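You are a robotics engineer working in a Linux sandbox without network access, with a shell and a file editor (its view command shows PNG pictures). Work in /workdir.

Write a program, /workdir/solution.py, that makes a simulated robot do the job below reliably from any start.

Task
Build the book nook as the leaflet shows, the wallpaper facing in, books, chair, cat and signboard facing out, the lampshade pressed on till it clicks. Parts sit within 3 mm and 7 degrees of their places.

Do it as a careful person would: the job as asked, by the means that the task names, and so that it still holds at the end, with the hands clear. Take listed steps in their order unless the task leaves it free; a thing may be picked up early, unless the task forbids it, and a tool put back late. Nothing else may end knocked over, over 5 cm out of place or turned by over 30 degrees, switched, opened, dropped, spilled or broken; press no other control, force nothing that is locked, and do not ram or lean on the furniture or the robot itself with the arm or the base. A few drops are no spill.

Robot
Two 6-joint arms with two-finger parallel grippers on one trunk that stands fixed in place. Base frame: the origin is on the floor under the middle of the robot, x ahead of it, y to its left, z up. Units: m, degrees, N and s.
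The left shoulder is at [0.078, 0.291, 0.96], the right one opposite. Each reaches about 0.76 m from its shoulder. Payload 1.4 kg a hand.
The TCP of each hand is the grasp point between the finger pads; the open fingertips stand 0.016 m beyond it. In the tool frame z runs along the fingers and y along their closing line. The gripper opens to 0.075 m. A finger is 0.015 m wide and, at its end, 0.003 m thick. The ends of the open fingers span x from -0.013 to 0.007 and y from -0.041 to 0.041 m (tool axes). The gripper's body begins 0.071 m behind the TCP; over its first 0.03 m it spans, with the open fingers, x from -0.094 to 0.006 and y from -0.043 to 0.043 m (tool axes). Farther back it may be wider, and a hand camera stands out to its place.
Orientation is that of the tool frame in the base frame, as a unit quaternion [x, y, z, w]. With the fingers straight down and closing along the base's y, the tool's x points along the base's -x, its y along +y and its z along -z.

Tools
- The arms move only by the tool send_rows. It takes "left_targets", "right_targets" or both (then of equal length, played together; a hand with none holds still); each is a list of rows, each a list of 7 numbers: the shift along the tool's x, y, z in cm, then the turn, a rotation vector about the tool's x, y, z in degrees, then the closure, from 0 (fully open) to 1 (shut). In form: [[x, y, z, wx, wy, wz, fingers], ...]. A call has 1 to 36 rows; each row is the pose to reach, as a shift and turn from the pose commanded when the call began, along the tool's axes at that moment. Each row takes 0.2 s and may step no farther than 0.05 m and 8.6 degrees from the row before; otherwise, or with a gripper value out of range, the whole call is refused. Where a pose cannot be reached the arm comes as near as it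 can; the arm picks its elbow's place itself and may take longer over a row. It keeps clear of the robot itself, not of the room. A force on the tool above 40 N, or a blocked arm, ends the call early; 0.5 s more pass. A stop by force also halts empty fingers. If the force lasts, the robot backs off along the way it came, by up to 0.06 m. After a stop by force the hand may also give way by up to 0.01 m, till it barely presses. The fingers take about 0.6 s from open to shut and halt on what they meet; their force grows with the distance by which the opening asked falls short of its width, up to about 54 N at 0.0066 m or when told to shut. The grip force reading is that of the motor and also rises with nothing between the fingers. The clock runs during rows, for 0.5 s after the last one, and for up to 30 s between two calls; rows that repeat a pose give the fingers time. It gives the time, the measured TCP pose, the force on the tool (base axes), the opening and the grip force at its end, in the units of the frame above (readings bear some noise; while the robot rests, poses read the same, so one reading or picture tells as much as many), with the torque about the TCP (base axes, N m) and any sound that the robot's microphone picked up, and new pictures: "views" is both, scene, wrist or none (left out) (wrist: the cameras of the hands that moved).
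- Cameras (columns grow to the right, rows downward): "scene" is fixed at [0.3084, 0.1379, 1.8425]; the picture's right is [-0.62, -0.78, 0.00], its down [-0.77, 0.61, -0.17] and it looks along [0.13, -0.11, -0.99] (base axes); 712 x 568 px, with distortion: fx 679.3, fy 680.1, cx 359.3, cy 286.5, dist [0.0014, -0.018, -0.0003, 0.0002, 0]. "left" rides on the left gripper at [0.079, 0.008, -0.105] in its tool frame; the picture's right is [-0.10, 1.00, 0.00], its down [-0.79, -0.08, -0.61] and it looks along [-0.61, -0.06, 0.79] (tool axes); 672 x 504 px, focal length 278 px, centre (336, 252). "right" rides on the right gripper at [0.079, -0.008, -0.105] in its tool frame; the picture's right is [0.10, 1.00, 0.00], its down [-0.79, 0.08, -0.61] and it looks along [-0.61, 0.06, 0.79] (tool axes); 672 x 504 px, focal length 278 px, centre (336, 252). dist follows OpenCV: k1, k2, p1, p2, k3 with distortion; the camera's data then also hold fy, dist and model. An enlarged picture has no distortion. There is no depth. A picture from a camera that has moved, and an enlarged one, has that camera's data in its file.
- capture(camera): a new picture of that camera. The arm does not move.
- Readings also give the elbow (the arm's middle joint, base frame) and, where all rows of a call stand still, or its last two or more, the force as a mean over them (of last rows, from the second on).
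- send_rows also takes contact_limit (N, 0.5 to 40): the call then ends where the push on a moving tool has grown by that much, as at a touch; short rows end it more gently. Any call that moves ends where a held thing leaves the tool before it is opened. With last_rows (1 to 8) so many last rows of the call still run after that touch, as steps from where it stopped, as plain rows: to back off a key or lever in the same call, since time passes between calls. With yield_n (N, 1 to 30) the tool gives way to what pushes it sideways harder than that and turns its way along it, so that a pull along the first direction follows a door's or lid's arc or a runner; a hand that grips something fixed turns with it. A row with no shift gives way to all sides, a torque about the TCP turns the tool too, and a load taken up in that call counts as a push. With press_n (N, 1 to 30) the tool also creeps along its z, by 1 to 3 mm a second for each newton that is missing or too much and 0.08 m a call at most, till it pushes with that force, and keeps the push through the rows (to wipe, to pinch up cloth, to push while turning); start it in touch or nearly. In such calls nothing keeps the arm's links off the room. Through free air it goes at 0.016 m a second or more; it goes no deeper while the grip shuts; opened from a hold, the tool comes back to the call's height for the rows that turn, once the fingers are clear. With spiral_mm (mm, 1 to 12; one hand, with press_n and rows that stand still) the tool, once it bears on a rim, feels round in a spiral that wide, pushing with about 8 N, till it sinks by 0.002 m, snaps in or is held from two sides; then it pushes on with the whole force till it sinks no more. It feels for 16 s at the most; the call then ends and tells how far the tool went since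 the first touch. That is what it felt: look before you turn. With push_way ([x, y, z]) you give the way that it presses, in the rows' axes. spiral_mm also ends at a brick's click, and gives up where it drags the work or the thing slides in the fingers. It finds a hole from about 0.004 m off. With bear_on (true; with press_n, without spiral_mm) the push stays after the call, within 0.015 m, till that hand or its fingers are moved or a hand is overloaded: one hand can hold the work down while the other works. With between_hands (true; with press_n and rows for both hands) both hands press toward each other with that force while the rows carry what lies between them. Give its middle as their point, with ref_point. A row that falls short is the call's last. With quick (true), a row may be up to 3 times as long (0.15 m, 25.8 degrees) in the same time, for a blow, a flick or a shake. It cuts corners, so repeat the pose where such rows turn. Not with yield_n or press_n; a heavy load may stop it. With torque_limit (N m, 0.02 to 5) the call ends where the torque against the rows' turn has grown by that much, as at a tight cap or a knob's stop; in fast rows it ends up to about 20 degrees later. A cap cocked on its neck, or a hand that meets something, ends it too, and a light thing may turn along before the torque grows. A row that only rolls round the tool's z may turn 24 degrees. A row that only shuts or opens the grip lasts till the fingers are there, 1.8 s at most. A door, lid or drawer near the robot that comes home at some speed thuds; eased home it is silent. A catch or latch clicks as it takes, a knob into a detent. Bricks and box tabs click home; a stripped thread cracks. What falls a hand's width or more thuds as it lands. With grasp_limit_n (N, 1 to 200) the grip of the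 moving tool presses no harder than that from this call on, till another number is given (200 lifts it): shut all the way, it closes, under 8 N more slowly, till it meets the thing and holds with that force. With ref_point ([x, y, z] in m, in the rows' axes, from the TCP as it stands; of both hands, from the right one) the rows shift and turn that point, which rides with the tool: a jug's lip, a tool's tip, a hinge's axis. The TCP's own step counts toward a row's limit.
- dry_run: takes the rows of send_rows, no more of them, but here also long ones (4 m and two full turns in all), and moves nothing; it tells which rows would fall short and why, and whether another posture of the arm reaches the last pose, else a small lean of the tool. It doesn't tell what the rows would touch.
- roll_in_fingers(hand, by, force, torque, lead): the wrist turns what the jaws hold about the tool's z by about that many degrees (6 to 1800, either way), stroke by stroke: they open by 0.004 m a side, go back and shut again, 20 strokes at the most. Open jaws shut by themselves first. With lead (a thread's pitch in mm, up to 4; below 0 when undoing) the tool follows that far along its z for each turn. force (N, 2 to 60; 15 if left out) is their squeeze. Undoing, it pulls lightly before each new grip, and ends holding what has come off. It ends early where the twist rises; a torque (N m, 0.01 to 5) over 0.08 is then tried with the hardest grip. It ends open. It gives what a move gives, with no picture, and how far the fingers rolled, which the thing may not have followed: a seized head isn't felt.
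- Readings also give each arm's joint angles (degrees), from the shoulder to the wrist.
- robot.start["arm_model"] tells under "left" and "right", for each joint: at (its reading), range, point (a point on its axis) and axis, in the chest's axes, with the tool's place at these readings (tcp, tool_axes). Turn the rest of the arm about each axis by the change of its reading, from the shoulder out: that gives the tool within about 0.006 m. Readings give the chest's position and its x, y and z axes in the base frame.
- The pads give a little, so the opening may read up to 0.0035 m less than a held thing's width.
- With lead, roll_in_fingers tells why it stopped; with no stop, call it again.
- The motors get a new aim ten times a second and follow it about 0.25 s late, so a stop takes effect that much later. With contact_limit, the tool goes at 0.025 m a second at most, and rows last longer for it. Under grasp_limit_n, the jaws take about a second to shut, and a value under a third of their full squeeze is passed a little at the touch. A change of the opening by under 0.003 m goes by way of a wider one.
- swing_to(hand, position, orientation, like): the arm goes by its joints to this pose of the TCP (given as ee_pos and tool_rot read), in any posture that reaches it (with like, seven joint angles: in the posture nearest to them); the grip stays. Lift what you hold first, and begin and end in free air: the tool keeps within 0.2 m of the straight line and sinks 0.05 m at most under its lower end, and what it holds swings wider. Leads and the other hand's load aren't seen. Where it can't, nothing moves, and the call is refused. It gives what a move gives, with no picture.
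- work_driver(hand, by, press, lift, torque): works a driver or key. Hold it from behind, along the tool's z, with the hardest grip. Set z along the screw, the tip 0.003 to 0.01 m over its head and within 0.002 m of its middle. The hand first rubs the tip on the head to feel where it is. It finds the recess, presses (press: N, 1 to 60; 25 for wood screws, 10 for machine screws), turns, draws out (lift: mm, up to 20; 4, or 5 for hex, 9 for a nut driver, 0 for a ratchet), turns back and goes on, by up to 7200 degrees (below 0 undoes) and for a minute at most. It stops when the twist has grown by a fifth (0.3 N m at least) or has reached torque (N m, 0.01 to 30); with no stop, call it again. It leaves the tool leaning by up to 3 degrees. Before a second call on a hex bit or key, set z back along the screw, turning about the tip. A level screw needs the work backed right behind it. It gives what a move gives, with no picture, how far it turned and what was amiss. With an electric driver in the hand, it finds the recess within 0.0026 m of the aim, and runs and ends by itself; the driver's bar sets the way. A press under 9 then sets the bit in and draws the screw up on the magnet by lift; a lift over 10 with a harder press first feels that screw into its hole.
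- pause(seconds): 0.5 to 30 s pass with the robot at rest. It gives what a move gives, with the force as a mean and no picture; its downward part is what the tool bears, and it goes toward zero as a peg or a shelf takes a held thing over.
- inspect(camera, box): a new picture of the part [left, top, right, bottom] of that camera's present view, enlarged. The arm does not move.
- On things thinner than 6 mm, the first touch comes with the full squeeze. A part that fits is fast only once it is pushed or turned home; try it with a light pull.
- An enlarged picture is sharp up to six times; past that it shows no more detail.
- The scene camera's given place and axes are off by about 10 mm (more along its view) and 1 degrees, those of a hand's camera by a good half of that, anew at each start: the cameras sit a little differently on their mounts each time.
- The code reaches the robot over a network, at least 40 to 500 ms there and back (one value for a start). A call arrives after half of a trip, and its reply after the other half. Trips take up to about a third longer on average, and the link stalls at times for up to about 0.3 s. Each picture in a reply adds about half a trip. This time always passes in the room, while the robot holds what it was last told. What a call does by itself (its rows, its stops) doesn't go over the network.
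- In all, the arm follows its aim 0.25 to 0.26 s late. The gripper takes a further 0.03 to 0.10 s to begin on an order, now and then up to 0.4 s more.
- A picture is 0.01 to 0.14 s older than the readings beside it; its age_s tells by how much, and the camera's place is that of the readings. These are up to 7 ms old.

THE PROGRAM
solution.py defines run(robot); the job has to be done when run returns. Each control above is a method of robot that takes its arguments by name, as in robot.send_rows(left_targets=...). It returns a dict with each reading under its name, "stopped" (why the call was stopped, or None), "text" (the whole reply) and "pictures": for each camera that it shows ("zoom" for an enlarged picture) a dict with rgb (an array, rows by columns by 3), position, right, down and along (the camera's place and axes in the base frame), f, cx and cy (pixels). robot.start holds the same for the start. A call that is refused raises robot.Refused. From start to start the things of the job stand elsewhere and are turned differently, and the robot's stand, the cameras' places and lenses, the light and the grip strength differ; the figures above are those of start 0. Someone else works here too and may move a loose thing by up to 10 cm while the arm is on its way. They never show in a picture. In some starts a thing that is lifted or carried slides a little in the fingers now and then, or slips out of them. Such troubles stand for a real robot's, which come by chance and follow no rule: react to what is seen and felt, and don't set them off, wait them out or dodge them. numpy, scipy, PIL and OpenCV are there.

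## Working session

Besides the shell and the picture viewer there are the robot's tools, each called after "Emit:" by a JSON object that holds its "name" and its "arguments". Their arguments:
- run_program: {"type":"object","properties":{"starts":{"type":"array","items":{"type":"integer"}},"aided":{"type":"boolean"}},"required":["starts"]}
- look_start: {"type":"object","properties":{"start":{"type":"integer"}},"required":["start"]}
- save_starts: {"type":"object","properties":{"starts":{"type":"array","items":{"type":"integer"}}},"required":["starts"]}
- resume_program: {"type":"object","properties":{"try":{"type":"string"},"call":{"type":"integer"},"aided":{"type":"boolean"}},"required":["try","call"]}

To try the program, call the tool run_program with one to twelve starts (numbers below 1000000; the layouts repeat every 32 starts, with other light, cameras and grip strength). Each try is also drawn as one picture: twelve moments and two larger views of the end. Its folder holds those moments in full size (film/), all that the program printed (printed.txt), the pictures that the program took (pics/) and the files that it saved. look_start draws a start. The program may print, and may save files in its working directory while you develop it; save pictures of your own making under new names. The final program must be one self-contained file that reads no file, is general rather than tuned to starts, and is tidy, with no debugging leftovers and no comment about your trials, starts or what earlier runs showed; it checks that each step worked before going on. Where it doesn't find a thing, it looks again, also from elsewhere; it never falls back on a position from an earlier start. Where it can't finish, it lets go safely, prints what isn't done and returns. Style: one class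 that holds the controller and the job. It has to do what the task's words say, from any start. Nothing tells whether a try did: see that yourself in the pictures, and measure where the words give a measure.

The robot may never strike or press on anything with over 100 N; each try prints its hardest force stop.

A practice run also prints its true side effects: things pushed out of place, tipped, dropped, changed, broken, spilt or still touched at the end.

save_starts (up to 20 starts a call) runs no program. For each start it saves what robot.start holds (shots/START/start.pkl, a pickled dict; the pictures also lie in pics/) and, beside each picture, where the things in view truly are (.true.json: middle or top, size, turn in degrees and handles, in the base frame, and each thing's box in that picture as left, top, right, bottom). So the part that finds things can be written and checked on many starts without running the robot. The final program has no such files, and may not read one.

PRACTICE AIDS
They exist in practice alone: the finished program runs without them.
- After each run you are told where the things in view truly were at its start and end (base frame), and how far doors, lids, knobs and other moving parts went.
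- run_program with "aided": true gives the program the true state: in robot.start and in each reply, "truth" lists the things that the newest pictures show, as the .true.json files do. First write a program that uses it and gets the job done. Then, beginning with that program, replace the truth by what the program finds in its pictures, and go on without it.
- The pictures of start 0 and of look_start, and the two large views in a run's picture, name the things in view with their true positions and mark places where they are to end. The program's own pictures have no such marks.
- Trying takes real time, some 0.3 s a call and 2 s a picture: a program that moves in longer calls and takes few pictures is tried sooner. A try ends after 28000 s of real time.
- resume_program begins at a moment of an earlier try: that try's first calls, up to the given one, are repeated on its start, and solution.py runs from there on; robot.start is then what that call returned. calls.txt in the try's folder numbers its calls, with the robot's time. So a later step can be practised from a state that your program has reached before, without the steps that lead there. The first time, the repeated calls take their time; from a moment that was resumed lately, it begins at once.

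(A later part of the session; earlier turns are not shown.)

```bash
cd /workdir && cat src/job.py
```

```text
# ---------------------------------------------------------------- the job

SEARCH_ORDER = ["floor", "wall rack", "leaflet", "small rack", "back beam", "front beam", "armchair", "blue shelf",
                "green shelf", "red shelf", "table disc", "lampshade", "teapot", "footstool", "pot plant", "lamp stand",
                "table leg"]
MISTAKEN_TURNS = {"floor": 2, "wall rack": 4, "small rack": 2, "armchair": 4, "teapot": 12}
NEARBY = from_vectors(np.array(list(itertools.product((-4, -2, 0, 2, 4), (-4, -2, 0, 2, 4), (0,)))) * MM)
SLACK, PLAY = 5 * MM, np.array([0.5 * MM, 0.5 * MM, 0.2 * MM, 2.5 * RAD, 0.2 * RAD, 0.5 * RAD])
MOST_STEPS, MOST_TROUBLES, MOST_SLIDES, MOST_RIGHTINGS = 120, 8, 6, 5
FRONTED = ("leaflet", "wall rack", "small rack")
SIDED = ("red shelf", "green shelf", "blue shelf", "armchair", "teapot")


class Trouble(Exception):
    """A step did not go as planned; perhaps a thing has to be searched for anew."""

    def __init__(self, text, lost=None):
        super().__init__(text)
        self.lost = lost


class BookNook:
    def __init__(self, robot):
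        self.robot, self.belief, self.random = robot, Belief(), np.random.default_rng(0)
        self.arms = [Arm(robot.start, side, self.belief) for side in ("left", "right")]
        self.scene = SceneCamera(robot.start, self.belief)
        self.things = {kind.name: Thing(kind, self.belief) for kind in kit()}
        self.floor, self.parts = self.things["floor"], list(self.things.values())[4:]
        self.rack, self.shade, self.mat, self.unsure = self.things["wall rack"], self.things["lampshade"], None, set()
        self.clicked, self.setbacks = False, (Trouble, robot.Refused, ValueError)
        self.site, self.home, self.berth, self.ready, self.leaving = None, None, None, False, False
        self.lost, self.ghosts, self.troubles, self.slides, self.rightings = set(), [], 0, 0, 0

    # ------------------------------------------------------------ driving the arms

    def send(self, arm, aims, closure=None):
        """Plays rows to these poses, which are given as the motors read them."""
        arm.closure = arm.closure if closure is None else closure
        for first in range(0, len(aims), 36):
            rows = [[*(to_vector(inv(arm.aim) @ aim) * ROW).tolist(), arm.closure] for aim in aims[first:first + 36]]
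            reply = self.robot.send_rows(**{arm.side + "_targets": rows})
            arm.note(reply)
            arm.aim, heard = aims[first + len(rows) - 1], reply["text"].partition("heard")[2]
            self.clicked |= arm.load is self.shade and ("snap" in heard or "click" in heard)
            halted = reply["stopped"] or "out of reach" in reply["text"] and "out of reach"
            if halted:
                arm.aim, arm.adrift = arm.forward(arm.angles + arm.lag), True
            if arm.load and arm.gap < max(arm.held_gap - 3 * MM, 1.5 * MM):
                raise Trouble(f"the {arm.load.name} left the hand", arm.load)
            if halted:
                raise Trouble(f"the {arm.side} arm stopped: {halted}")

    def swing(self, arm, aim):
        arm.note(self.robot.swing_to(hand=arm.side, position=aim[:3, 3].tolist(),
                                     orientation=Rotation.from_matrix(aim[:3, :3]).as_quat().tolist()))
        arm.aim, arm.adrift = aim, False

    def play(self, arm, angles, closure=None):
        """Sends rows to these aims of the joints, with more rows where a step is too long."""
        rows, last = [], arm.aim
        for aim in map(arm.forward, np.clip(angles, arm.limits[0] + 0.5 * RAD, arm.limits[1] - 0.5 * RAD)):
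            way = to_vector(inv(last) @ aim)
            count = math.ceil(max(np.linalg.norm(way[:3]) / 0.045, np.linalg.norm(way[3:]) / (8.3 * RAD), 1e-6))
            rows += [blend(last, aim, (k + 1) / count) for k in range(count)]
            last = aim
        self.send(arm, rows, closure)

    def go(self, arm, target, step=0.012):
        """A straight move through free air to a true pose."""
        start, here = arm.angles, arm.pose
        way = to_vector(inv(here) @ target)
        shares = eased(2 + math.ceil(max(np.linalg.norm(way[:3]) / step, np.linalg.norm(way[3:]) / (4 * RAD))))
        angles = arm.motor_angles(np.array([blend(here, target, share) for share in np.r_[0, shares]]))
        self.play(arm, angles + arm.lead(angles[-1], start))
        arm.learn_lag(start)

    def follow(self, arm, states, closure=None):
        """Goes through free air along these states, one in each row."""
        angles = np.r_[[arm.angles], arm.motor_angles(poses_of(states))]
        before = angles[np.maximum(np.arange(len(angles)) - 2, 0)]
        self.play(arm, (angles + arm.lead(angles, before))[1:], closure)
        arm.learn_lag(before[-1])

    def press(self, arm, stations, point, step, yielding=-UP, onward=False):
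        """Goes through true poses, each with the force that a point, given in the tool's frame, is to exert.

        A force that is just a number bears down. The joints' friction is allowed for as if the point were yielding
        in this direction. Onward, the push of the last call goes on unbroken.
        """
        poses, forces = ([one] for one in (arm.pressing if onward else (arm.pose, np.zeros(3))))
        for target, force in stations:
            here, felt, force = poses[-1], forces[-1], force if np.ndim(force) else -force * UP
            turned = np.linalg.norm(to_vector(inv(here) @ target)[3:])
            count = math.ceil(max(math.dist(apply(here, point), apply(target, point)) / step, 0.06 * turned / step,
                                  np.abs((force - felt) / (0.5, 0.5, 3)).max(), 1))
            poses += [blend(here, target, (k + 1) / count) for k in range(count)]
            forces += [felt + (force - felt) * (k + 1) / count for k in range(count)]
        angles, farther = (arm.motor_angles(shift(*yielding * far) @ np.array(poses)) for far in (0, 1.5 * MM))
        rows = np.arange(len(angles))
        ways = angles[np.maximum(rows, 2).clip(0, rows[-1])] - angles[np.maximum(rows - 2, 0)]
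        ways += (farther - angles) * np.any(forces, axis=1)[:, None]
        arm.pressing = poses[-1], forces[-1]
        self.play(arm, (angles + arm.lead(ways, 0) + [arm.bend(q, force, point) for q, force in zip(angles, forces)])[onward:])
        self.belief.fade(arm.side + " slop", np.full(6, 0.7), np.full(6, 0.06 * RAD))

    def relax(self, arm):
        """Takes back all push but a little downward, so that the hand stays where it is when it lets go."""
        aim, slack = arm.solve(arm.aim)[0], arm.angles + arm.lag + arm.bend(arm.angles, -0.8 * UP, TIP)
        self.play(arm, [(aim + slack) / 2, slack])

    def set_gap(self, arm, gap):
        self.send(arm, [arm.aim], float(np.clip(1 - gap / OPEN, 0, 1)))

    # ------------------------------------------------------------ seeing

    def bodies(self, without=()):
        return [thing.body for thing in self.things.values() if thing.known and thing not in without] + [ROBOT_STAND]

    def with_load(self, thing):
        return [thing] + [part for part in self.parts if part.parent is thing]

    def wobbly(self, board):
        """The walls on a board that can lean in their slots: all but those that a beam ties together."""
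        tied = [name for part in self.parts if part.seated for name in part.kind.on]
        return [part for part in self.with_load(board)[1:] if part.name.endswith("wall") and part.name not in tied]

    def free_arms(self):
        return [arm for arm in self.arms if not arm.load]

    def obstacles(self, arm):
        """All that a hand must keep clear of on its way. An arm that holds something fences off its whole side."""
        return self.bodies([arm.load]) + self.ghosts + [other.fence for other in self.arms if other is not arm and other.load]

    def hands(self):
        return [body for arm in self.arms for body in arm.bodies]

    def picture(self, eye, points=None, rim=12):
        """A new view, enlarged to these points."""
        eye.lens.pose, low, high = eye.camera, np.zeros(2), eye.lens.size
        if points is not None:
            pixels = eye.lens.project(points)
            low, high = np.maximum(pixels.min(0) - rim, 0), np.minimum(pixels.max(0) + rim, eye.lens.size)
        half = np.clip(((high - low) / eye.lens.size).max(), 1 / 5, 1) * eye.lens.size / 2
        middle = np.clip((low + high) / 2, half, eye.lens.size - half)
        reply = self.robot.inspect(camera=eye.side, box=[int(v) for v in np.r_[middle - half, middle + half]])
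        picture = reply["pictures"]["zoom"]
        if eye.balance is None:
            eye.balance = mat_balance(picture["rgb"])
        return View(picture, eye.camera, eye.balance)

    def expected(self, eye, thing):
        """Derivative and covariance of a thing's pose as this camera sees it."""
        _, slope = self.belief.linear(lambda: inv(eye.camera) @ thing.pose, eye.eye_keys + thing.keys)
        return slope, self.belief.variance(slope) + np.diag(spread(0.1, 0.1, 0.05, 0.05) ** 2)

    def outline(self, eye, *things):
        """Points that a picture must take in to show these things wherever they may be."""
        points = []
        for thing in things:
            slack = 2.5 * np.sqrt(np.diag(self.expected(eye, thing)[1])[:3].max()) + 2 * MM
            middle = (thing.shape.low + thing.shape.high) / 2
            points.append(apply(thing.pose, thing.shape.corners + slack * np.sign(thing.shape.corners - middle)))
        return np.concatenate(points)

    def fit(self, eye, view, thing, more=np.zeros(6), apart=()):
        """Lays a thing and its load onto a view, within what is known of its place and this much more."""
        view.pose, group = eye.camera, [one for one in self.with_load(thing) if one not in apart]
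        prior = self.expected(eye, thing)[1] + as_root(more) @ as_root(more).T
        bodies = [one.body for one in group]
        fit = Fit(view, bodies, prior, in_line(view.eye, bodies, self.bodies(group) + self.hands()) + [BACKDROP])
        return fit.search(int(np.clip(3 * blur_of(view, bodies, prior), 6, 90)))

    def colour(self, view, thing, motion):
        """How well the colours in a view agree with a thing after this motion; at most 0.6."""
        group = self.with_load(thing)
        colours = Colours(view, in_line(view.eye, [thing.body], self.bodies(group) + self.hands()))
        return min(colours.scores([Body(one.shape, motion @ one.pose) for one in group], count=250)[0][0], 0.6)

    def accept(self, eye, view, thing, fit):
        """Learns from a fit. A hand's camera always sees the held part alike, so its size there counts for little."""
        error = (0.4 if thing.parent is eye else 0.12) * MM
        self.belief.learn(self.expected(eye, thing)[0], *with_model_error(fit, view.eye, thing.body, error))

    def match(self, eye, view, thing, wider, enough, apart=()):
        """Finds a thing in a view and learns from it. If it is not where expected, the wider spreads are tried."""
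        best, used = self.fit(eye, view, thing, apart=apart), np.zeros(6)
        for more in wider:
            if best.support < 0.8:
                fit = self.fit(eye, view, thing, more, apart)
                if fit.support > best.support + 0.08:
                    best, used = fit, more
        plain = best.support >= enough - 0.15 * (thing is self.floor and best.count > 300)
        if best.count < 25 or not plain and best.support + self.colour(view, thing, best.motion) < max(enough, 0.6) + 0.2:
            return False
        thing.loosen(used)
        self.accept(eye, view, thing, best)
        return True

    def see(self, eye, view, thing, *wider, enough=0.6):
        """Finds a thing with all that stands on it; walls that may lean in their slots are found on their own."""
        walls = self.wobbly(thing)
        found = thing is self.floor and walls and self.match(eye, view, thing, wider, enough, walls)
        for wall in walls:
            self.match(eye, view, wall, [PLAY], 0.75)
        return found or self.match(eye, view, thing, wider, enough)

    def bearing(self, eye, thing, at):
        """What the colours in a view tell of a thing's pose: its direction and, roughly, its turn."""
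        sight, size = unit(apply(inv(at), eye.camera[:3, 3])), np.ptp(thing.shape.corners, axis=0).max()
        information = np.zeros((6, 6))
        information[:3, :3] = (np.eye(3) - np.outer(sight, sight)) / (2 * MM + 0.02 * size) ** 2
        information[5, 5] = 1 / (2 * RAD + 5 * MM / size) ** 2
        return information

    def assume(self, eye, thing, at):
        """Takes a thing to stand on the table where this camera seems to show it."""
        thing.put(None, at, spread(100, 0.3, 0.05, 30 if thing.kind.symmetry else 0.05))
        self.belief.learn(self.expected(eye, thing)[0], self.bearing(eye, thing, at), np.zeros(6))

    def recognise(self, eye, view, thing, at, trust=0.0):
        """How well a view shows a thing near this pose, in the best of the turns that look alike, and its pose there.

        Trust favours the given turn. In doubt, the leaflet and the racks face the robot, for whom they were set out.
        """
        count, found = MISTAKEN_TURNS.get(thing.name, 1), []
        for k in range(count):
            self.assume(eye, thing, at @ turn(2, 2 * math.pi * k / count))
            fit = self.fit(eye, view, thing)
            there = fit.motion @ thing.pose
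            place = view.on_level(view.project(there[:3, 3]), at[2, 3])
            merit = (fit.count > 25) * (fit.support + self.colour(view, thing, fit.motion))
            merit += trust * (k == 0) - 0.2 * (thing.name in FRONTED and there[0, 1] < 0.5)
            found.append((merit, upright(*place, yaw_of(there))))
        thing.local = None
        return max(found, key=lambda entry: entry[0])

    def find(self, thing, eye, view):
        """Searches a whole view for a loose thing by its colours, and makes sure of it in enlarged views."""
        thing.local, view.pose = None, eye.camera
        group = [Body(one.shape, np.eye(4) if one is thing else one.relative) for one in self.with_load(thing)]
        colours, tried = Colours(view, self.bodies() + self.hands()), []
        for score, at in colours.search(group, thing.kind.symmetry, self.mat):
            if score > 0.2 and not any(merit > 1.15 for merit, *_ in tried):
                self.assume(eye, thing, at)
                zoom = self.picture(eye, self.outline(eye, *self.with_load(thing)))
                tried.append((*self.recognise(eye, zoom, thing, at), zoom))
        merit, at, zoom = max(tried, key=lambda entry: entry[0], default=(0, None, None))
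        if merit > 0.85:
            self.assume(eye, thing, at)
            self.see(eye, zoom, thing, enough=0.3)
            self.unsure |= {thing.name} & set(SIDED)
        return thing.known

    def survey(self):
        """Finds with the fixed camera all that it shows."""
        view = self.picture(self.scene)
< truncated lines 259-827 >
    def above(self, arm, place, height):
        """The held part's pose at a height on its way down to a place."""
        return arm.descent(place @ inv(arm.load.relative), place[:3, 3])(height) @ place

    def line_up(self, arm, part, place, height):
        """Brings the held part to a height above a place, coming down anew until it is close enough."""
        for attempt in range(3):
            if attempt:
                self.go(arm, self.above(arm, place(), height + 12 * MM) @ inv(part.relative))
            self.go(arm, self.above(arm, place(), height) @ inv(part.relative), 0.007)
            self.look(arm, part)
            miss = part.pose[:3, 3] - place()[:3, 3]
            if np.linalg.norm(miss[:2]) < 1.8 * MM and miss[2] > height - 3 * MM:
                return

    def onto_pegs(self, arm, part, seat):
        """Lowers a part over its pegs."""
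        self.line_up(arm, part, seat, (PEG + 5) * MM)
        self.push(arm, part, [(self.above(arm, seat(), (PEG + 1.5) * MM), 0), (seat(), 0), (seat(), 3)])

    def into_slots(self, arm, part, seat):
        """Sets a plate down aslant just short of its slots, draws it across ever harder till it drops in, and rights it."""
        side, foot = part.kind.outward, (0, 0, -TAB * MM)

        def at(*where):
            return seat() @ slanted(side, *where)

        def push(*stations, **manner):
            self.push(arm, part, stations, foot, 1.2 * MM, **manner)
            return apply(inv(seat()) @ part.pose, foot) * (1, side, 1) - foot

        self.line_up(arm, part, lambda: at(-2, TAB, 6), 5 * MM)
        push((self.above(arm, at(-2, TAB, 6), 1.5 * MM), 0), (at(-2, 8, 6), 1))
        across = side * seat()[:3, 1]
        for pull, swing in zip((0.7, 1.4, 2.1, 2.8, 3.5), itertools.cycle((2, -2))):
            if push((at(2, 8, 6, swing), pull * across - 1.5 * UP), yielding=across, onward=True)[1] > 6 * MM:
                return
            if push((at(2, 6, 6, -swing), 0.5 * across - 2.5 * UP), onward=True)[2] < 6.3 * MM:
                push((at(2, 1, 0, 1), 2), (at(0, 0, -0.5), 4), (at(0, 0, 0), 4), onward=True)
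                return

    def onto_tabs(self, arm, part, seat):
        """Draws the low end of a slanting beam inward over one wall's tab, and then the other end over the other's.

        Outward the walls tip along with the beam. The one that leans more comes first, and is righted on the way.
        """
        wall = max(map(self.things.get, part.kind.on), key=lambda wall: wall.leaning)
        side, out = np.sign(apply(inv(seat()), wall.pose[:3, 3])[0]), max(wall.leaning, 0) / MM

        def at(inward, height, slant):
            tab = apply(inv(seat()) @ wall.pose, (0, -wall.leaning, WALL * MM))[0]
            return seat() @ shift(tab - side * inward * MM, 0, height * MM) @ turn(1, side * slant * RAD) @ shift(-side * 75 * MM)

        self.line_up(arm, part, lambda: at(-out - 3, 8, 4), 5 * MM)
        self.push(arm, part, [(at(-out - 3, 5, 4), 1), (at(5, 4, 4), 1.5), (at(3, 2, 3), 1.5)], (side * 75 * MM, 0, 0), 1.2 * MM)
        for _ in range(3):
            self.push(arm, part, [(at(3, 2, 3.5), 0.5), (at(3, 2, 1), 1.5), (at(-6, 2, 0), 2), (at(2, 0, 0), 3), (at(0, 0, 0), 4)],
                      (-side * 25 * MM, 0, 0), 0.8 * MM)
            first, second = apply(inv(seat()) @ part.pose, [(side * 75 * MM, 0, 0), (-side * 75 * MM, 0, 0)])[:, 2]
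            if first > 6 * MM or second < 4 * MM:
                return

    def click(self, arm):
        """Presses the lampshade harder and harder till it clicks, and tells whether it has."""
        seat = self.shade.pose
        if not self.clicked:
            for force in (8, 12, 16, 20):
                self.push(arm, self.shade, [(seat, force)])
                if self.clicked:
                    break
            self.relax(arm)
        return self.clicked

    def short_of(self, arm, part, seat):
        """How far the held part is from a seat: above it, or beside it as the hand's camera sees it."""
        miss, sight = part.pose[:3, 3] - seat[:3, 3], unit(part.pose[:3, 3] - arm.camera[:3, 3])
        return max(miss[2], 0.85 * np.linalg.norm(np.cross(miss, sight)))

    def insert(self, arm, part, seat):
        """Works the held part into a seat, trying again a little aside; tells whether it has gone in."""
        beam = part.name.endswith("beam")
        turned = part.kind.turns[self.easiest(arm, seat() @ part.kind.turns)]
        way = self.into_slots if part.name in RACKED else self.onto_tabs if beam else self.onto_pegs
        before = shift(y=13 * MM * part.name.endswith("wall")) @ turned
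        self.travel(arm, self.above(arm, seat() @ before, part.kind.depth + 17 * MM) @ inv(part.relative))
        seen = self.look(arm, part)
        for attempt, offset in enumerate((0, 0, 0, 1.5, -1.5, 0, 3, -3)):
            if (attempt in (2, 5) or not attempt and not seen) and not self.leaving:
                self.watch(part)
            aside = shift(*offset * MM * unit(arm.pose[:3, int(beam)] * (1, 1, 0)))
            way(arm, part, lambda: aside @ seat() @ turned)
            self.relax(arm)
            self.floor.loosen(spread(0.4, 0, 0, 0.2))
            for wall in self.wobbly(self.floor):
                wall.put(self.floor, wall.kind.seat @ turn(0, -wall.leaning / (WALL * MM)), PLAY)
            self.look(arm, part)
            if self.short_of(arm, part, seat()) < 0.3 * part.kind.depth + (0.2 * attempt + 2.4 * (part is self.shade)) * MM:
                if part is not self.shade or self.click(arm):
                    return True
            self.go(arm, shift(z=16 * MM) @ arm.pose)
        self.go(arm, self.above(arm, seat() @ before, part.kind.depth + 17 * MM) @ inv(part.relative))
        return False

    def stands(self, part):
        """Whether a part can stand on the table by itself: no plate can, nor the shade once the lamp hangs on it."""
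        return part.name not in RACKED and not (part is self.shade and self.clicked)

    def mount(self, arm, part):
        """Sets the held part into its seat and lets go of it. If it will not go in, it is put down to be taken anew."""
        if not self.insert(arm, part, lambda: self.seat(part)):
            if self.stands(part):
                self.unsure |= {part.name} & set(SIDED)
                self.put_aside(arm)
            raise Trouble(f"the {part.name} does not go into its seat")
        self.let_go(arm, self.floor)
        self.approve(arm, part)

    def put_back(self, arm):
        """Returns a held plate, which cannot stand on the table, to its slots in the rack."""
        if arm.load and arm.load.name in RACKED:
            name, x, y = RACKED[arm.load.name]
            rack, self.leaving = self.things[name], True
            if not (rack.known and self.insert(arm, arm.load, lambda: rack.pose @ shift(x * MM, y * MM))):
                raise Trouble(f"the {arm.load.name} does not go into its rack")
            self.let_go(arm, rack)

    def put_aside(self, arm):
        if arm.load:
            spots, costs = self.spots(arm.load)
            lamp = arm.load.kind.seat[2, 3] if arm.load is self.shade and self.clicked else 0
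            self.set_down(arm, shift(z=lamp) @ spots, costs)

    def right(self, wall):
        """Pushes the top of the leaning window wall upright with one finger; the other passes before the back beam."""
        kind, gap = wall.kind, 0.06
        tools = self.seat(wall) @ shift(y=(PLY / 2 + 1.2) * MM - gap / 2, z=4 * MM) @ kind.holds
        back = shift(*self.seat(wall)[:3, 1] * (wall.leaning + 4 * MM))
        costs = room_costs(self.arms[0], back @ tools, np.full(len(tools), gap), self.bodies([wall]))[0]
        costs = costs + kind.costs + [reach_costs(arm, back, tools) for arm in self.arms]
        side, k = np.unravel_index(np.argmin(costs), costs.shape)
        self.rightings += 1
        if costs[side, k] < np.inf:
            arm, hold = self.arms[side], inv(self.seat(wall)) @ tools[k]
            self.travel(arm, shift(z=self.rise(tools[k], wall) + 9 * MM) @ back @ tools[k], gap)
            self.sight(arm, wall)
            for place in (back, np.eye(4), back, shift(z=self.rise(tools[k], wall) + 9 * MM) @ back):
                self.go(arm, place @ self.seat(wall) @ hold, 0.004)
            wall.loosen(PLAY)
            self.sight(arm, wall)

    def approve(self, arm, part):
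        """Checks that a part has stayed in its seat, if need be in a second view from elsewhere."""
        free = bool(part.kind.symmetry)
        turned = min(part.kind.turns, key=lambda T: abs(yaw_of(inv(part.pose) @ self.seat(part) @ T)))
        for again in (False, True):
            part.put(self.floor, inv(self.floor.pose) @ self.seat(part) @ turned, spread(0.5, 0.15, 0.5, 0.8 * free + 0.05))
            arm = again and self.face(part) or arm
            view = self.picture(arm, self.outline(arm, part), 90)
            self.see(arm, view, self.floor, spread(4, 0, 0, 2))
            seen = self.see(arm, view, part, spread(3, 3, 5, 5 * free), enough=0.5)
            miss = to_vector(inv(self.floor.pose @ part.kind.seat @ turned) @ part.pose)
            part.seated = seen and np.linalg.norm(miss[:3]) < 2.5 * MM and np.linalg.norm(miss[3:5 + free]) < 5 * RAD
            if part.seated:
                for wall in [self.things[name] for name in part.kind.on if name.endswith("wall")]:
                    wall.put(self.floor, wall.kind.seat, spread(0.2, 0.1, 0.1, 0.1))
                self.troubles = 0
                return
        raise Trouble(f"the {part.name} is not in its seat", None if seen else part)

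    # ------------------------------------------------------------ the order of work

    def prepare(self):
        """One step toward having the floor plate in easy reach and all parts where they can be had later."""
        if self.site is None:
            self.home = self.rack.pose
            self.site = self.choose_site()
            self.berth = self.choose_berth(self.things["window wall"], self.site)[1]
        if is_off(self.floor.pose, self.site, 12, 6):
            options = [(*self.choose_spot(thing), thing) for thing in self.in_lane(self.site) if thing in self.parts]
            if not options:
                return self.slide(self.floor, self.floor, self.site)
            cost, spot, part = min(options, key=lambda option: option[0])
            if cost == np.inf:
                raise Trouble("there is no room for the floor plate")
            return self.stow(part, spot)
        for part in self.parts:
            if not part.parent and self.hold_costs(part, part.pose, self.outlook(part, self.floor.pose)).min() > DETOUR:
                if self.take_cost(part) < DETOUR or self.hindrance(part):
                    return self.bring_out(part)
                if self.shift_rack(part):
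                    return None
        self.ready = True

    def shift_rack(self, part):
        """Slides the wall rack if that makes this part easier to have, and tells whether it did."""
        if self.slides == MOST_SLIDES:
            return False
        berth = self.choose_berth(part, self.site, 8 if part.parent else 25)[1]
        if not is_off(self.rack.pose, berth, 8, 5):
            return False
        self.slides += 1
        self.slide(self.rack, self.things["clock wall"], berth)
        return True

    def askew(self):
        wall = self.things["window wall"]
        return wall.seated and wall.leaning > 3.5 * MM and self.rightings < MOST_RIGHTINGS

    def step(self):
        """Does the next thing that has to be done."""
        part = next((part for part in self.parts if not part.seated), None)
        for one in [self.floor] + self.parts:
            if not one.known:
                raise Trouble(f"the {one.name} cannot be found")
        for arm in self.arms:
            if arm.load:
                keep_on = arm.load is part and self.ready and (self.troubles % 3 or not self.stands(part))
                return self.mount(arm, part) if keep_on else self.put_aside(arm)
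        if self.askew():
            return self.right(self.things["window wall"])
        if self.unsure:
            return self.examine(self.things[min(self.unsure)])
        if not self.ready:
            return self.prepare()
        self.site = self.floor.pose
        cost, arm, k = self.transfer(part, self.seat(part))
        astray = part.name == "clock wall" and is_off(self.rack.pose, self.home, 44, 26)
        if part.parent is self.rack and (astray or cost > DETOUR) and self.shift_rack(part):
            return None
        if cost > DETOUR + 2 and not part.parent:
            if self.take_cost(part) > DETOUR and self.hindrance(part):
                return self.bring_out(part)
            detour, spot = self.choose_spot(part)
            if detour + 3 < cost:
                return self.stow(part, spot)
        if cost == np.inf:
            raise Trouble(f"the {part.name} is out of reach")
        self.take(arm, part, k)
        self.lift(arm, part)
        self.mount(arm, part)

    def recover(self):
        """Backs off after a trouble and finds out how things stand."""
        for thing in self.lost:
            if thing.known:
                thing.hand_over(None)
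        for arm in self.arms:
            arm.load = None if arm.load in self.lost else arm.load
            if not arm.parked:
                self.go(arm, shift(z=20 * MM) @ arm.pose)
        self.review()

    def work(self):
        """Goes on step by step till all parts sit, or till troubles keep coming with no headway."""
        troubled = False
        for _ in range(MOST_STEPS):
            if self.troubles > MOST_TROUBLES or all(part.seated for part in self.parts) and not self.askew():
                return
            try:
                if troubled:
                    self.recover()
                troubled = False
                self.step()
            except self.setbacks as trouble:
                print("Trouble:", trouble)
                self.troubles, troubled = self.troubles + 1, True
                self.lost |= {getattr(trouble, "lost", None)} - {None}

    def finish(self):
        """Sets down what a hand still holds, takes both hands clear and tells how far the job has got."""
        for arm, action in itertools.product(self.arms, (self.put_back, self.put_aside, self.park)):
            arm.load = None if arm.load in self.lost else arm.load
            try:
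                action(arm)
            except self.setbacks as trouble:
                print("Trouble:", trouble)
        left = [part.name for part in self.parts if not part.seated]
        print(f"Not done: {', '.join(left)}." if left else "The book nook is built.")

    def build(self):
        try:
            self.get_to_know()
            self.work()
        except self.setbacks as trouble:
            print("Trouble:", trouble)
        self.finish()


def run(robot):
    BookNook(robot).build()
```

View /workdir/tmp/a.png

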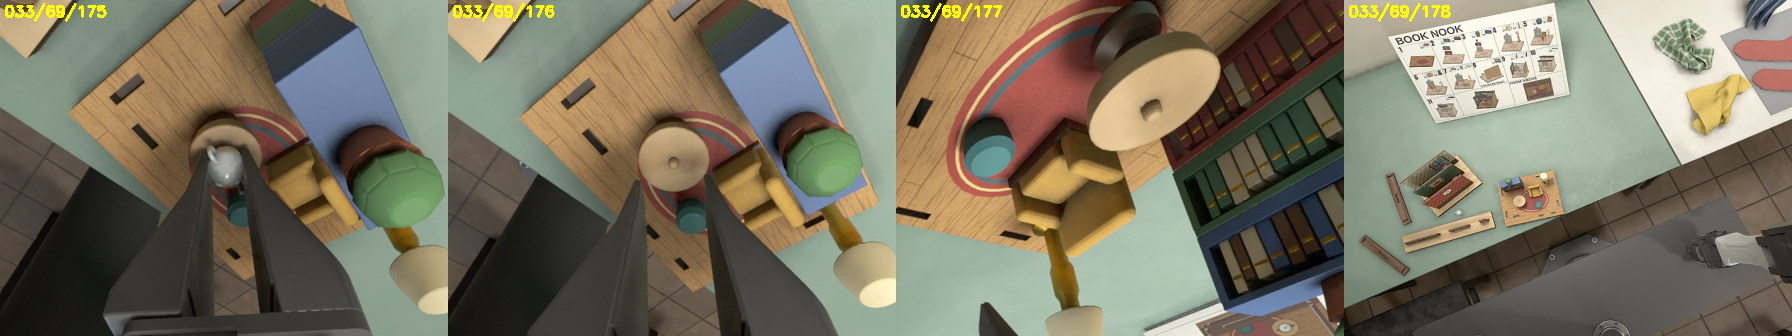

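```bash
cd /workdir && sed -n 258,545p src/job.py
```

```text
        view = self.picture(self.scene)
        self.mat = outline_of_mat(view)
        for thing in self.things.values():
            thing.local = None
        for name, (rack, x, y) in RACKED.items():
            self.things[name].put(self.things[rack], shift(x * MM, y * MM), spread(0.4, 0.2, 0.5, 0.3))
        for name in SEARCH_ORDER:
            self.find(self.things[name], self.scene, view)

    def see_fingers(self, arm):
        """Finds where the hand's camera truly sits from the open fingers in its picture."""
        body = arm.bodies[0]
        view = self.picture(arm, apply(body.pose, grid((-10, 10), (-55, 55), (-35, 28), pitch=200)))
        slope = self.belief.linear(lambda: inv(arm.camera) @ arm.pose, arm.eye_keys)[1]
        fit = Fit(view, [body], self.belief.variance(slope) + np.diag(spread(0.3, 0.3, 0.1, 0.1) ** 2)).search(60)
        if fit.support > 0.6:
            weaken = np.linalg.inv(np.eye(6) + fit.evidence @ np.diag(spread(0.5, 0.5, 1.5, 1.5) ** 2))
            self.belief.learn(slope, weaken @ fit.evidence, weaken @ (fit.evidence + fit.prior) @ fit.vector)
        return fit.support > 0.6

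    def viewpoints(self, arm, middle, ground):
        """Poses near a point that the empty hand can take at ease, well above this height."""
        states = np.r_[middle[:2], ground, math.atan2(*(middle - arm.base)[1::-1]), 0] + self.random.uniform(
            (-0.3, -0.28, 0.04, -1.9, -0.3), (0.15, 0.28, 0.2, 1.9, 0.8), (6000, 5))
        poses = poses_of(states)
        _, joints, stretch = arm.solve(poses)
        poses = poses[(joints > 8 * RAD) & (stretch > 15 * MM) & (states[:, 0] > 0.25)][:900]
        return poses[Room(self.obstacles(arm), ground).clearance(poses, self.hand_cloud(arm, OPEN)) > 0.025]

    def shown(self, arm, poses, points, room):
        """For each pose of the hand and each point, whether the hand's camera would show it."""
        cameras = poses @ arm.mount
        x, y, z = np.einsum("nji,nkj->ink", cameras[:, :3, :3], points - cameras[:, None, :3, 3])
        shown = (np.abs(x) < 0.8 * z) & (y < -0.12 * z) & (y > -0.7 * z)
        i, k = np.nonzero(shown)
        shown[i, k] = room.in_sight(cameras[i, :3, 3], points[k])
        return shown

    def calibrate(self, arm):
        """Learns an arm's errors from views of the floor plate out of very different postures."""
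        middle = self.floor.pose[:3, 3]
        poses = self.viewpoints(arm, middle, TABLE_Z + 0.14)
        poses = poses[self.shown(arm, poses, middle[None], Room(self.bodies([self.floor])))[:, 0]]
        distance = np.linalg.norm((poses @ arm.mount)[:, :3, 3] - middle, axis=1)
        poses = poses[distance < np.percentile(distance, 70)]
        q, chosen, fingers, views = arm.solve(poses)[0], [], False, 0
        for _ in range(5):
            apart = np.linalg.norm((q[:, None] - q[chosen]) * (3, 2, 1.5, 1.5, 1.5, 0.7), axis=2).min(1, initial=9)
            chosen.append(int(np.argmax(apart)))
        for k in sorted(chosen, key=lambda k: q[k, 5]):
            self.travel(arm, poses[k], OPEN)
            view = self.picture(arm, self.outline(arm, self.floor) if views else None)
            fingers = fingers or self.see_fingers(arm)
            self.glimpse(arm, view, self.floor)
            views += self.see(arm, view, self.floor)
        return fingers and views >= 3

    def glimpse(self, eye, view, thing):
        """Learns from the colours alone where a view shows a thing, if that is only roughly known."""
        view.pose = eye.camera
        slope, covariance = self.expected(eye, thing)
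        if blur_of(view, [thing.body], covariance) > 12:
            colours = Colours(view, self.hands())
            score, at = colours.align([Body(thing.shape, np.eye(4))], thing.pose, 2 * covariance, 1600, 9)
            information = self.bearing(eye, thing, at) + np.diag(spread(10, 10, 3, 3) ** -2.0)
            if score > 0.3:
                self.belief.learn(slope, information, information @ to_vector(inv(thing.pose) @ at))

    def face(self, part):
        """Takes a free hand to where its camera sees a part well from before or behind, and tells which."""
        low, high = part.shape.low, part.shape.high
        middle, room = apply(part.pose, (0, 0, high[2] / 2)), Room(self.bodies([part]))
        faces, options = apply(part.pose, [(0, low[1], high[2] / 2), (0, high[1], high[2] / 2)]), []
        for arm in self.free_arms():
            poses = self.viewpoints(arm, middle, TABLE_Z + 0.03)
            sight = (poses @ arm.mount)[:, :3, 3] - middle
            facing = unit(sight) @ part.pose[:3, 1]
            shown = self.shown(arm, poses, faces, room)[np.arange(len(poses)), np.int32(facing > 0)]
            merit = shown * np.minimum(np.abs(facing), 0.6) / np.maximum(np.linalg.norm(sight, axis=1), 0.17)
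            options += [(merit[k], arm, poses[k]) for k in np.argsort(-merit)[:3] if merit[k]]
        for _, arm, target in sorted(options, key=lambda option: -option[0]):
            if self.way(arm, state_of(target, arm), OPEN) is not None:
                self.travel(arm, target, OPEN)
                return arm
        return None

    def examine(self, part):
        """Tells from close by which way a part faces."""
        arm = self.face(part)
        if not arm:
            raise Trouble(f"the {part.name} cannot be seen from close by", part)
        view = self.picture(arm, self.outline(arm, part), 25)
        merit, at = self.recognise(arm, view, part, part.pose, 0.06)
        self.assume(arm, part, at)
        if merit < 0.75:
            raise Trouble(f"the {part.name} is not where it was", part)
        self.see(arm, view, part, enough=0.3)
        if part.name.endswith("shelf") and not books_in_front(view, part.pose):
            self.assume(arm, part, part.pose @ turn(2, math.pi))
            self.see(arm, view, part, enough=0.3)
        self.unsure.discard(part.name)

    def review(self):
        """Makes sure with the fixed camera that the loose things stand where they are believed to, or finds them anew."""
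        self.park(*self.arms)
        view = self.picture(self.scene)
        loose = [thing for thing in self.things.values() if not thing.parent and not thing.seated]
        for thing in [thing for thing in loose if thing.known]:
            group = self.with_load(thing)
            score, seen = Colours(view, self.bodies(group) + self.hands()).scores([one.body for one in group], NEARBY)
            if thing in self.lost or seen.mean() > 0.5 and score.max() < 0.22:
                self.ghosts += [one.body for one in group]
                thing.local = None
        self.lost = set()
        missing = [thing for thing in map(self.things.get, SEARCH_ORDER) if thing.local is None]
        self.explore([thing for thing in missing if not self.find(thing, self.scene, view)], view)
        self.ghosts = [body for body in self.ghosts if not self.things[body.name].known]

    def explore(self, missing, view):
        """Searches with the hands' cameras, first where the fixed camera does not see."""
        if not missing:
            return
        spots = np.stack(np.meshgrid(np.arange(0.25, 0.8, 0.04), np.arange(-0.6, 0.75, 0.04), TABLE_Z + 0.01), -1).reshape(-1, 3)
        room = Room(self.bodies())
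        spots = spots[(inside(self.mat, spots) > -0.03) & room.in_sight(spots + UP, spots)]
        seen = view.inside(view.project(spots), 10) & (cast(view.eye, unit(spots - view.eye), self.bodies() + self.hands())[0] == np.inf)
        wanted = np.where(seen, 0.05, 1.0)
        options = [(arm, self.viewpoints(arm, arm.base + (0.45, 0, 0), TABLE_Z + 0.12)[:150]) for arm in self.free_arms()]
        shown = [self.shown(arm, poses, spots, room) & (np.linalg.norm(spots - poses[:, None, :3, 3], axis=2) < 0.38)
                 for arm, poses in options]
        for _ in range(8):
            side = int(np.argmax([(some @ wanted).max() for some in shown]))
            (arm, poses), k = options[side], np.argmax(shown[side] @ wanted)
            wanted[shown[side][k]] *= 0.02
            self.travel(arm, poses[k], OPEN)
            view = self.picture(arm)
            missing = [thing for thing in missing if not self.find(thing, arm, view)]
            if not missing:
                return

    def get_to_know(self):
        """Finds all things, and the errors of the arms and cameras."""
        for arm in self.arms:
            self.swing(arm, tool_pose(arm.base + (0.22, arm.base[1] / 3, 0.06), arm.base[1], 0.1))
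            self.follow(arm, paced(np.array([state_of(arm.pose, arm), arm.rest]), Room([]), finger_cloud(OPEN)), closure=0.0)
        for _ in range(3):
            self.survey()
            if self.floor.known:
                before = inv(self.scene.camera) @ self.floor.pose
                learnt = all([self.calibrate(arm) for arm in self.arms])
                self.park(*self.arms)
                view = self.picture(self.scene, self.outline(self.scene, self.floor))
                fit = self.fit(self.scene, view, self.floor, spread(3, 0, 0, 1))
                after = fit.motion @ self.floor.pose
                moved = view.project(apply(after, self.floor.shape.corners)) - view.project(
                    apply(self.scene.camera @ before, self.floor.shape.corners))
                if learnt and fit.support > 0.6 and np.abs(moved).max() < 5:
                    self.mat = outline_of_mat(self.picture(self.scene))
                    return self.review()
            for eye in self.arms + [self.scene]:
                eye.forget()
        raise Trouble("the floor plate cannot be seen well enough")

    # ------------------------------------------------------------ planning

    def seat(self, part):
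        """Where a part belongs: its place on the floor plate, shifted with the parts that carry it."""
        under = [self.things[name] for name in part.kind.on]
        shifts = [apply(one.relative @ inv(one.kind.seat), (*one.kind.seat[:2, 3], part.kind.seat[2, 3])) - one.kind.seat[:3, 3]
                  for one in under if one.seated]
        return self.floor.pose @ shift(*np.mean(shifts or [np.zeros(3)], 0)[:2]) @ part.kind.seat

    def nook(self, part, site):
        """The nook as it will stand at this site when a part's turn comes."""
        return [Body(self.floor.shape, site)] + [Body(one.shape, site @ (one.relative if one.seated else one.kind.seat))
                                                 for one in self.parts[:self.parts.index(part)]]

    def outlook(self, part, site):
        """All that will stand about when a part's turn comes."""
        return self.nook(part, site) + self.bodies([self.floor] + self.parts[:self.parts.index(part) + 1])

    def hold_costs(self, part, at, others, taking=True, reach=True):
        """For each arm and each hold, how hard it is to take the part at this pose or to put it there."""
        kind, tools = part.kind, at @ part.kind.holds
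        costs = np.where(kind.square | taking, kind.costs / 2 + (kind.skews + part.mishaps) * taking, np.inf)
        if reach:
            costs += [reach_costs(arm, at, kind.holds, LIFT if taking else kind.way_in) for arm in self.arms]
        some = np.isfinite(costs).any(0)
        gaps = np.minimum(kind.spans[some] + 2 * (SLACK if taking else SLACK - MM), OPEN)
        costs[:, some] += room_costs(self.arms[0], tools[some], gaps, others, Body(part.shape, at))[0]
        return costs

    def take_cost(self, part):
        return self.hold_costs(part, part.pose, self.bodies([part])).min()

    def transfer(self, part, at, skewed=False):
        """The cost, the arm and the hold of the best way to take a part from where it is to this pose."""
        kind, others = part.kind, self.bodies([part])
        costs = self.hold_costs(part, part.pose, others) + np.where(kind.square | skewed, 0, np.inf)
        costs += kind.by_family(self.hold_costs(part, at, others, False))[:, kind.families]
        side, k = np.unravel_index(np.argmin(costs), costs.shape)
        return costs[side, k], self.arms[side], k

    def reach_table(self, kind, places, some, path=LIFT):
        """For each arm, each of these places of a part and some of its holds, the cost of reaching it."""
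        costs = np.full((2, len(places), len(kind.holds)), np.inf, np.float32)
        for first in range(0, len(places), 100):
            batch = slice(first, first + 100)
            costs[:, batch, some] = [reach_costs(arm, places[batch, None], kind.holds[some], path) for arm in self.arms]
        return costs

    def slide_costs(self, handle, goals, others):
        """For each arm, goal and hold, how hard it is to slide a thing there. A skewed hold squares it as the fingers shut."""
        kind = handle.kind
        there = kind.by_family(self.reach_table(kind, goals, kind.square))[..., kind.families]
        return self.hold_costs(handle, handle.pose, others)[:, None] + there

    def lane(self, board, goal):
        """The floor plate or a rack at some places on its way to this pose."""
        return [Body(board.shape, blend(board.pose, goal, share)) for share in np.linspace(0, 1, 6)]

    def in_lane(self, site):
        """The things that are in the way if the floor plate is slid to this site."""
        outlines = [footprint(body) for body in self.lane(self.floor, site)]
        return [thing for thing in self.things.values() if thing is not self.floor and not thing.parent
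                for outline in [footprint(thing.body)] if math.dist(outline.mean(0), site[:2, 3]) < 0.45
                and any(distance_between(outline, one) < margin * MM for one, margin in zip(outlines[1:], (5, 7, 7, 7, 14)))]

    def berths(self, homeward, others):
        """The wall rack's pose and those to which it can be slid among these bodies, or back to its place; and the costs."""
        rack, handle, steps = self.rack, self.things["clock wall"], range(-36, 37, 12)
        if homeward:
            berths = around(self.home, steps, steps, range(-24, 25, 8))
            berths = berths[np.linalg.norm(berths[:, :2, 3] - self.home[:2, 3], axis=1) < 39 * MM]
        else:
            berths = around(rack.pose, range(-120, 61, 20), range(-90, 240, 30), range(-105, 106, 15))
        room = Room([body for body in others if body.name not in [one.name for one in self.with_load(rack)]])
        least = min(4 * MM, room.clearance(rack.pose[None], rack.kind.cloud)[0])
        on_mat = inside(self.mat, corners_at(berths, rack.shape)).min(1) > -10 * MM
        ways = np.array([to_vector(inv(rack.pose) @ berth) for berth in berths[on_mat]]).reshape(-1, 6)
        ways = ways[drag_costs(ways) < np.inf]
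        for share in np.linspace(1, 0, 8, endpoint=False):
            ways = ways[room.clearance(rack.pose @ from_vectors(share * ways), rack.kind.cloud) >= least]
        ways = np.r_[np.zeros((1, 6)), ways]
        berths = rack.pose @ from_vectors(ways)
        grasps = self.slide_costs(handle, berths @ handle.relative, [body for body in others if body.name != handle.name]).min((0, 2))
        costs = DETOUR + grasps + drag_costs(ways) + np.linalg.norm(ways * (10, 10, 0, 0, 0, 1.5), axis=1)
        costs[0] = 5 * DETOUR if homeward and is_off(rack.pose, self.home, 44, 26) else 0
        return berths[costs < np.inf], costs[costs < np.inf]

    def wall_costs(self, wall, berths, puts):
        """For each site and each berth of the rack, how hard it is to reach a wall with a hold that will do for its seat."""
        kind = wall.kind
        takes = kind.by_family(self.reach_table(kind, berths @ wall.relative, slice(None)) + kind.costs / 2 + kind.skews)
        return np.minimum([(takes + put[:, None]).min((0, 2)) for put in puts.swapaxes(0, 1)], 10 * DETOUR)

    def choose_site(self):
        """Where to build, so that each part can be taken to its seat with reach to spare and few things have to be moved."""
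        here, kind = self.floor.pose, self.floor.kind
        sites = around(upright(0, 0, here[2, 3], yaw_of(here)), range(370, 520, 20), range(-80, 190, 25),
                       (0, -12, 12, -28, 28, -45, 45, -65, 65, -90, 90))
        sites = np.r_[[here], sites[inside(self.mat, corners_at(sites, kind.shape)).min(1) > -3 * MM]]
        slides = self.slide_costs(self.floor, sites, self.bodies([self.floor]))
        totals = 5 + slides.min((0, 2)) + [np.linalg.norm(to_vector(inv(here) @ site) * (10, 10, 0, 0, 0, 2)) for site in sites]
        totals[0], puts, rough = 0, {}, {}
        small, (window, picture, clock) = (self.with_load(self.things[rack])[1:] for rack in ("small rack", "wall rack"))

        def cost(part, takes, some=slice(None)):
            takes = np.minimum(part.kind.by_family(takes), np.inf if part.name in RACKED else DETOUR)
            return np.minimum((takes[:, None] + puts[part][:, some]).min((0, 2)), 10 * DETOUR)

        def among_all(part, site):
            """What a plate costs to take from the small rack, with the nook standing at this site."""
            gone = self.in_lane(site) + self.with_load(self.rack) + [self.floor] + self.parts[:self.parts.index(part) + 1]
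            return self.hold_costs(part, part.pose, self.nook(part, site) + self.bodies(gone))

        for part in self.parts:
            kind = part.kind
            puts[part] = kind.by_family(2 * self.reach_table(kind, shift(10 * MM) @ sites @ kind.seat, kind.coarse, kind.way_in)
                                        + self.hold_costs(part, here @ kind.seat, self.nook(part, here), False, False)[:, None])
            if part.parent is not self.rack:
                rough[part] = cost(part, self.hold_costs(part, part.pose, self.bodies([part, self.floor] + self.with_load(self.rack))))
        for walls in ((window, picture), (clock,)):
            berths, costs = self.berths(clock in walls, self.bodies([self.floor] + self.parts[:self.parts.index(window)]))
            rough[walls[0]] = (costs + sum(self.wall_costs(wall, berths, puts[wall]) for wall in walls)).min(1)
        return sites[cheapest(
            totals + sum(rough.values()),
            lambda k: sum(0.7 * DETOUR if thing in self.parts else np.inf for thing in self.in_lane(sites[k]) if k),
```

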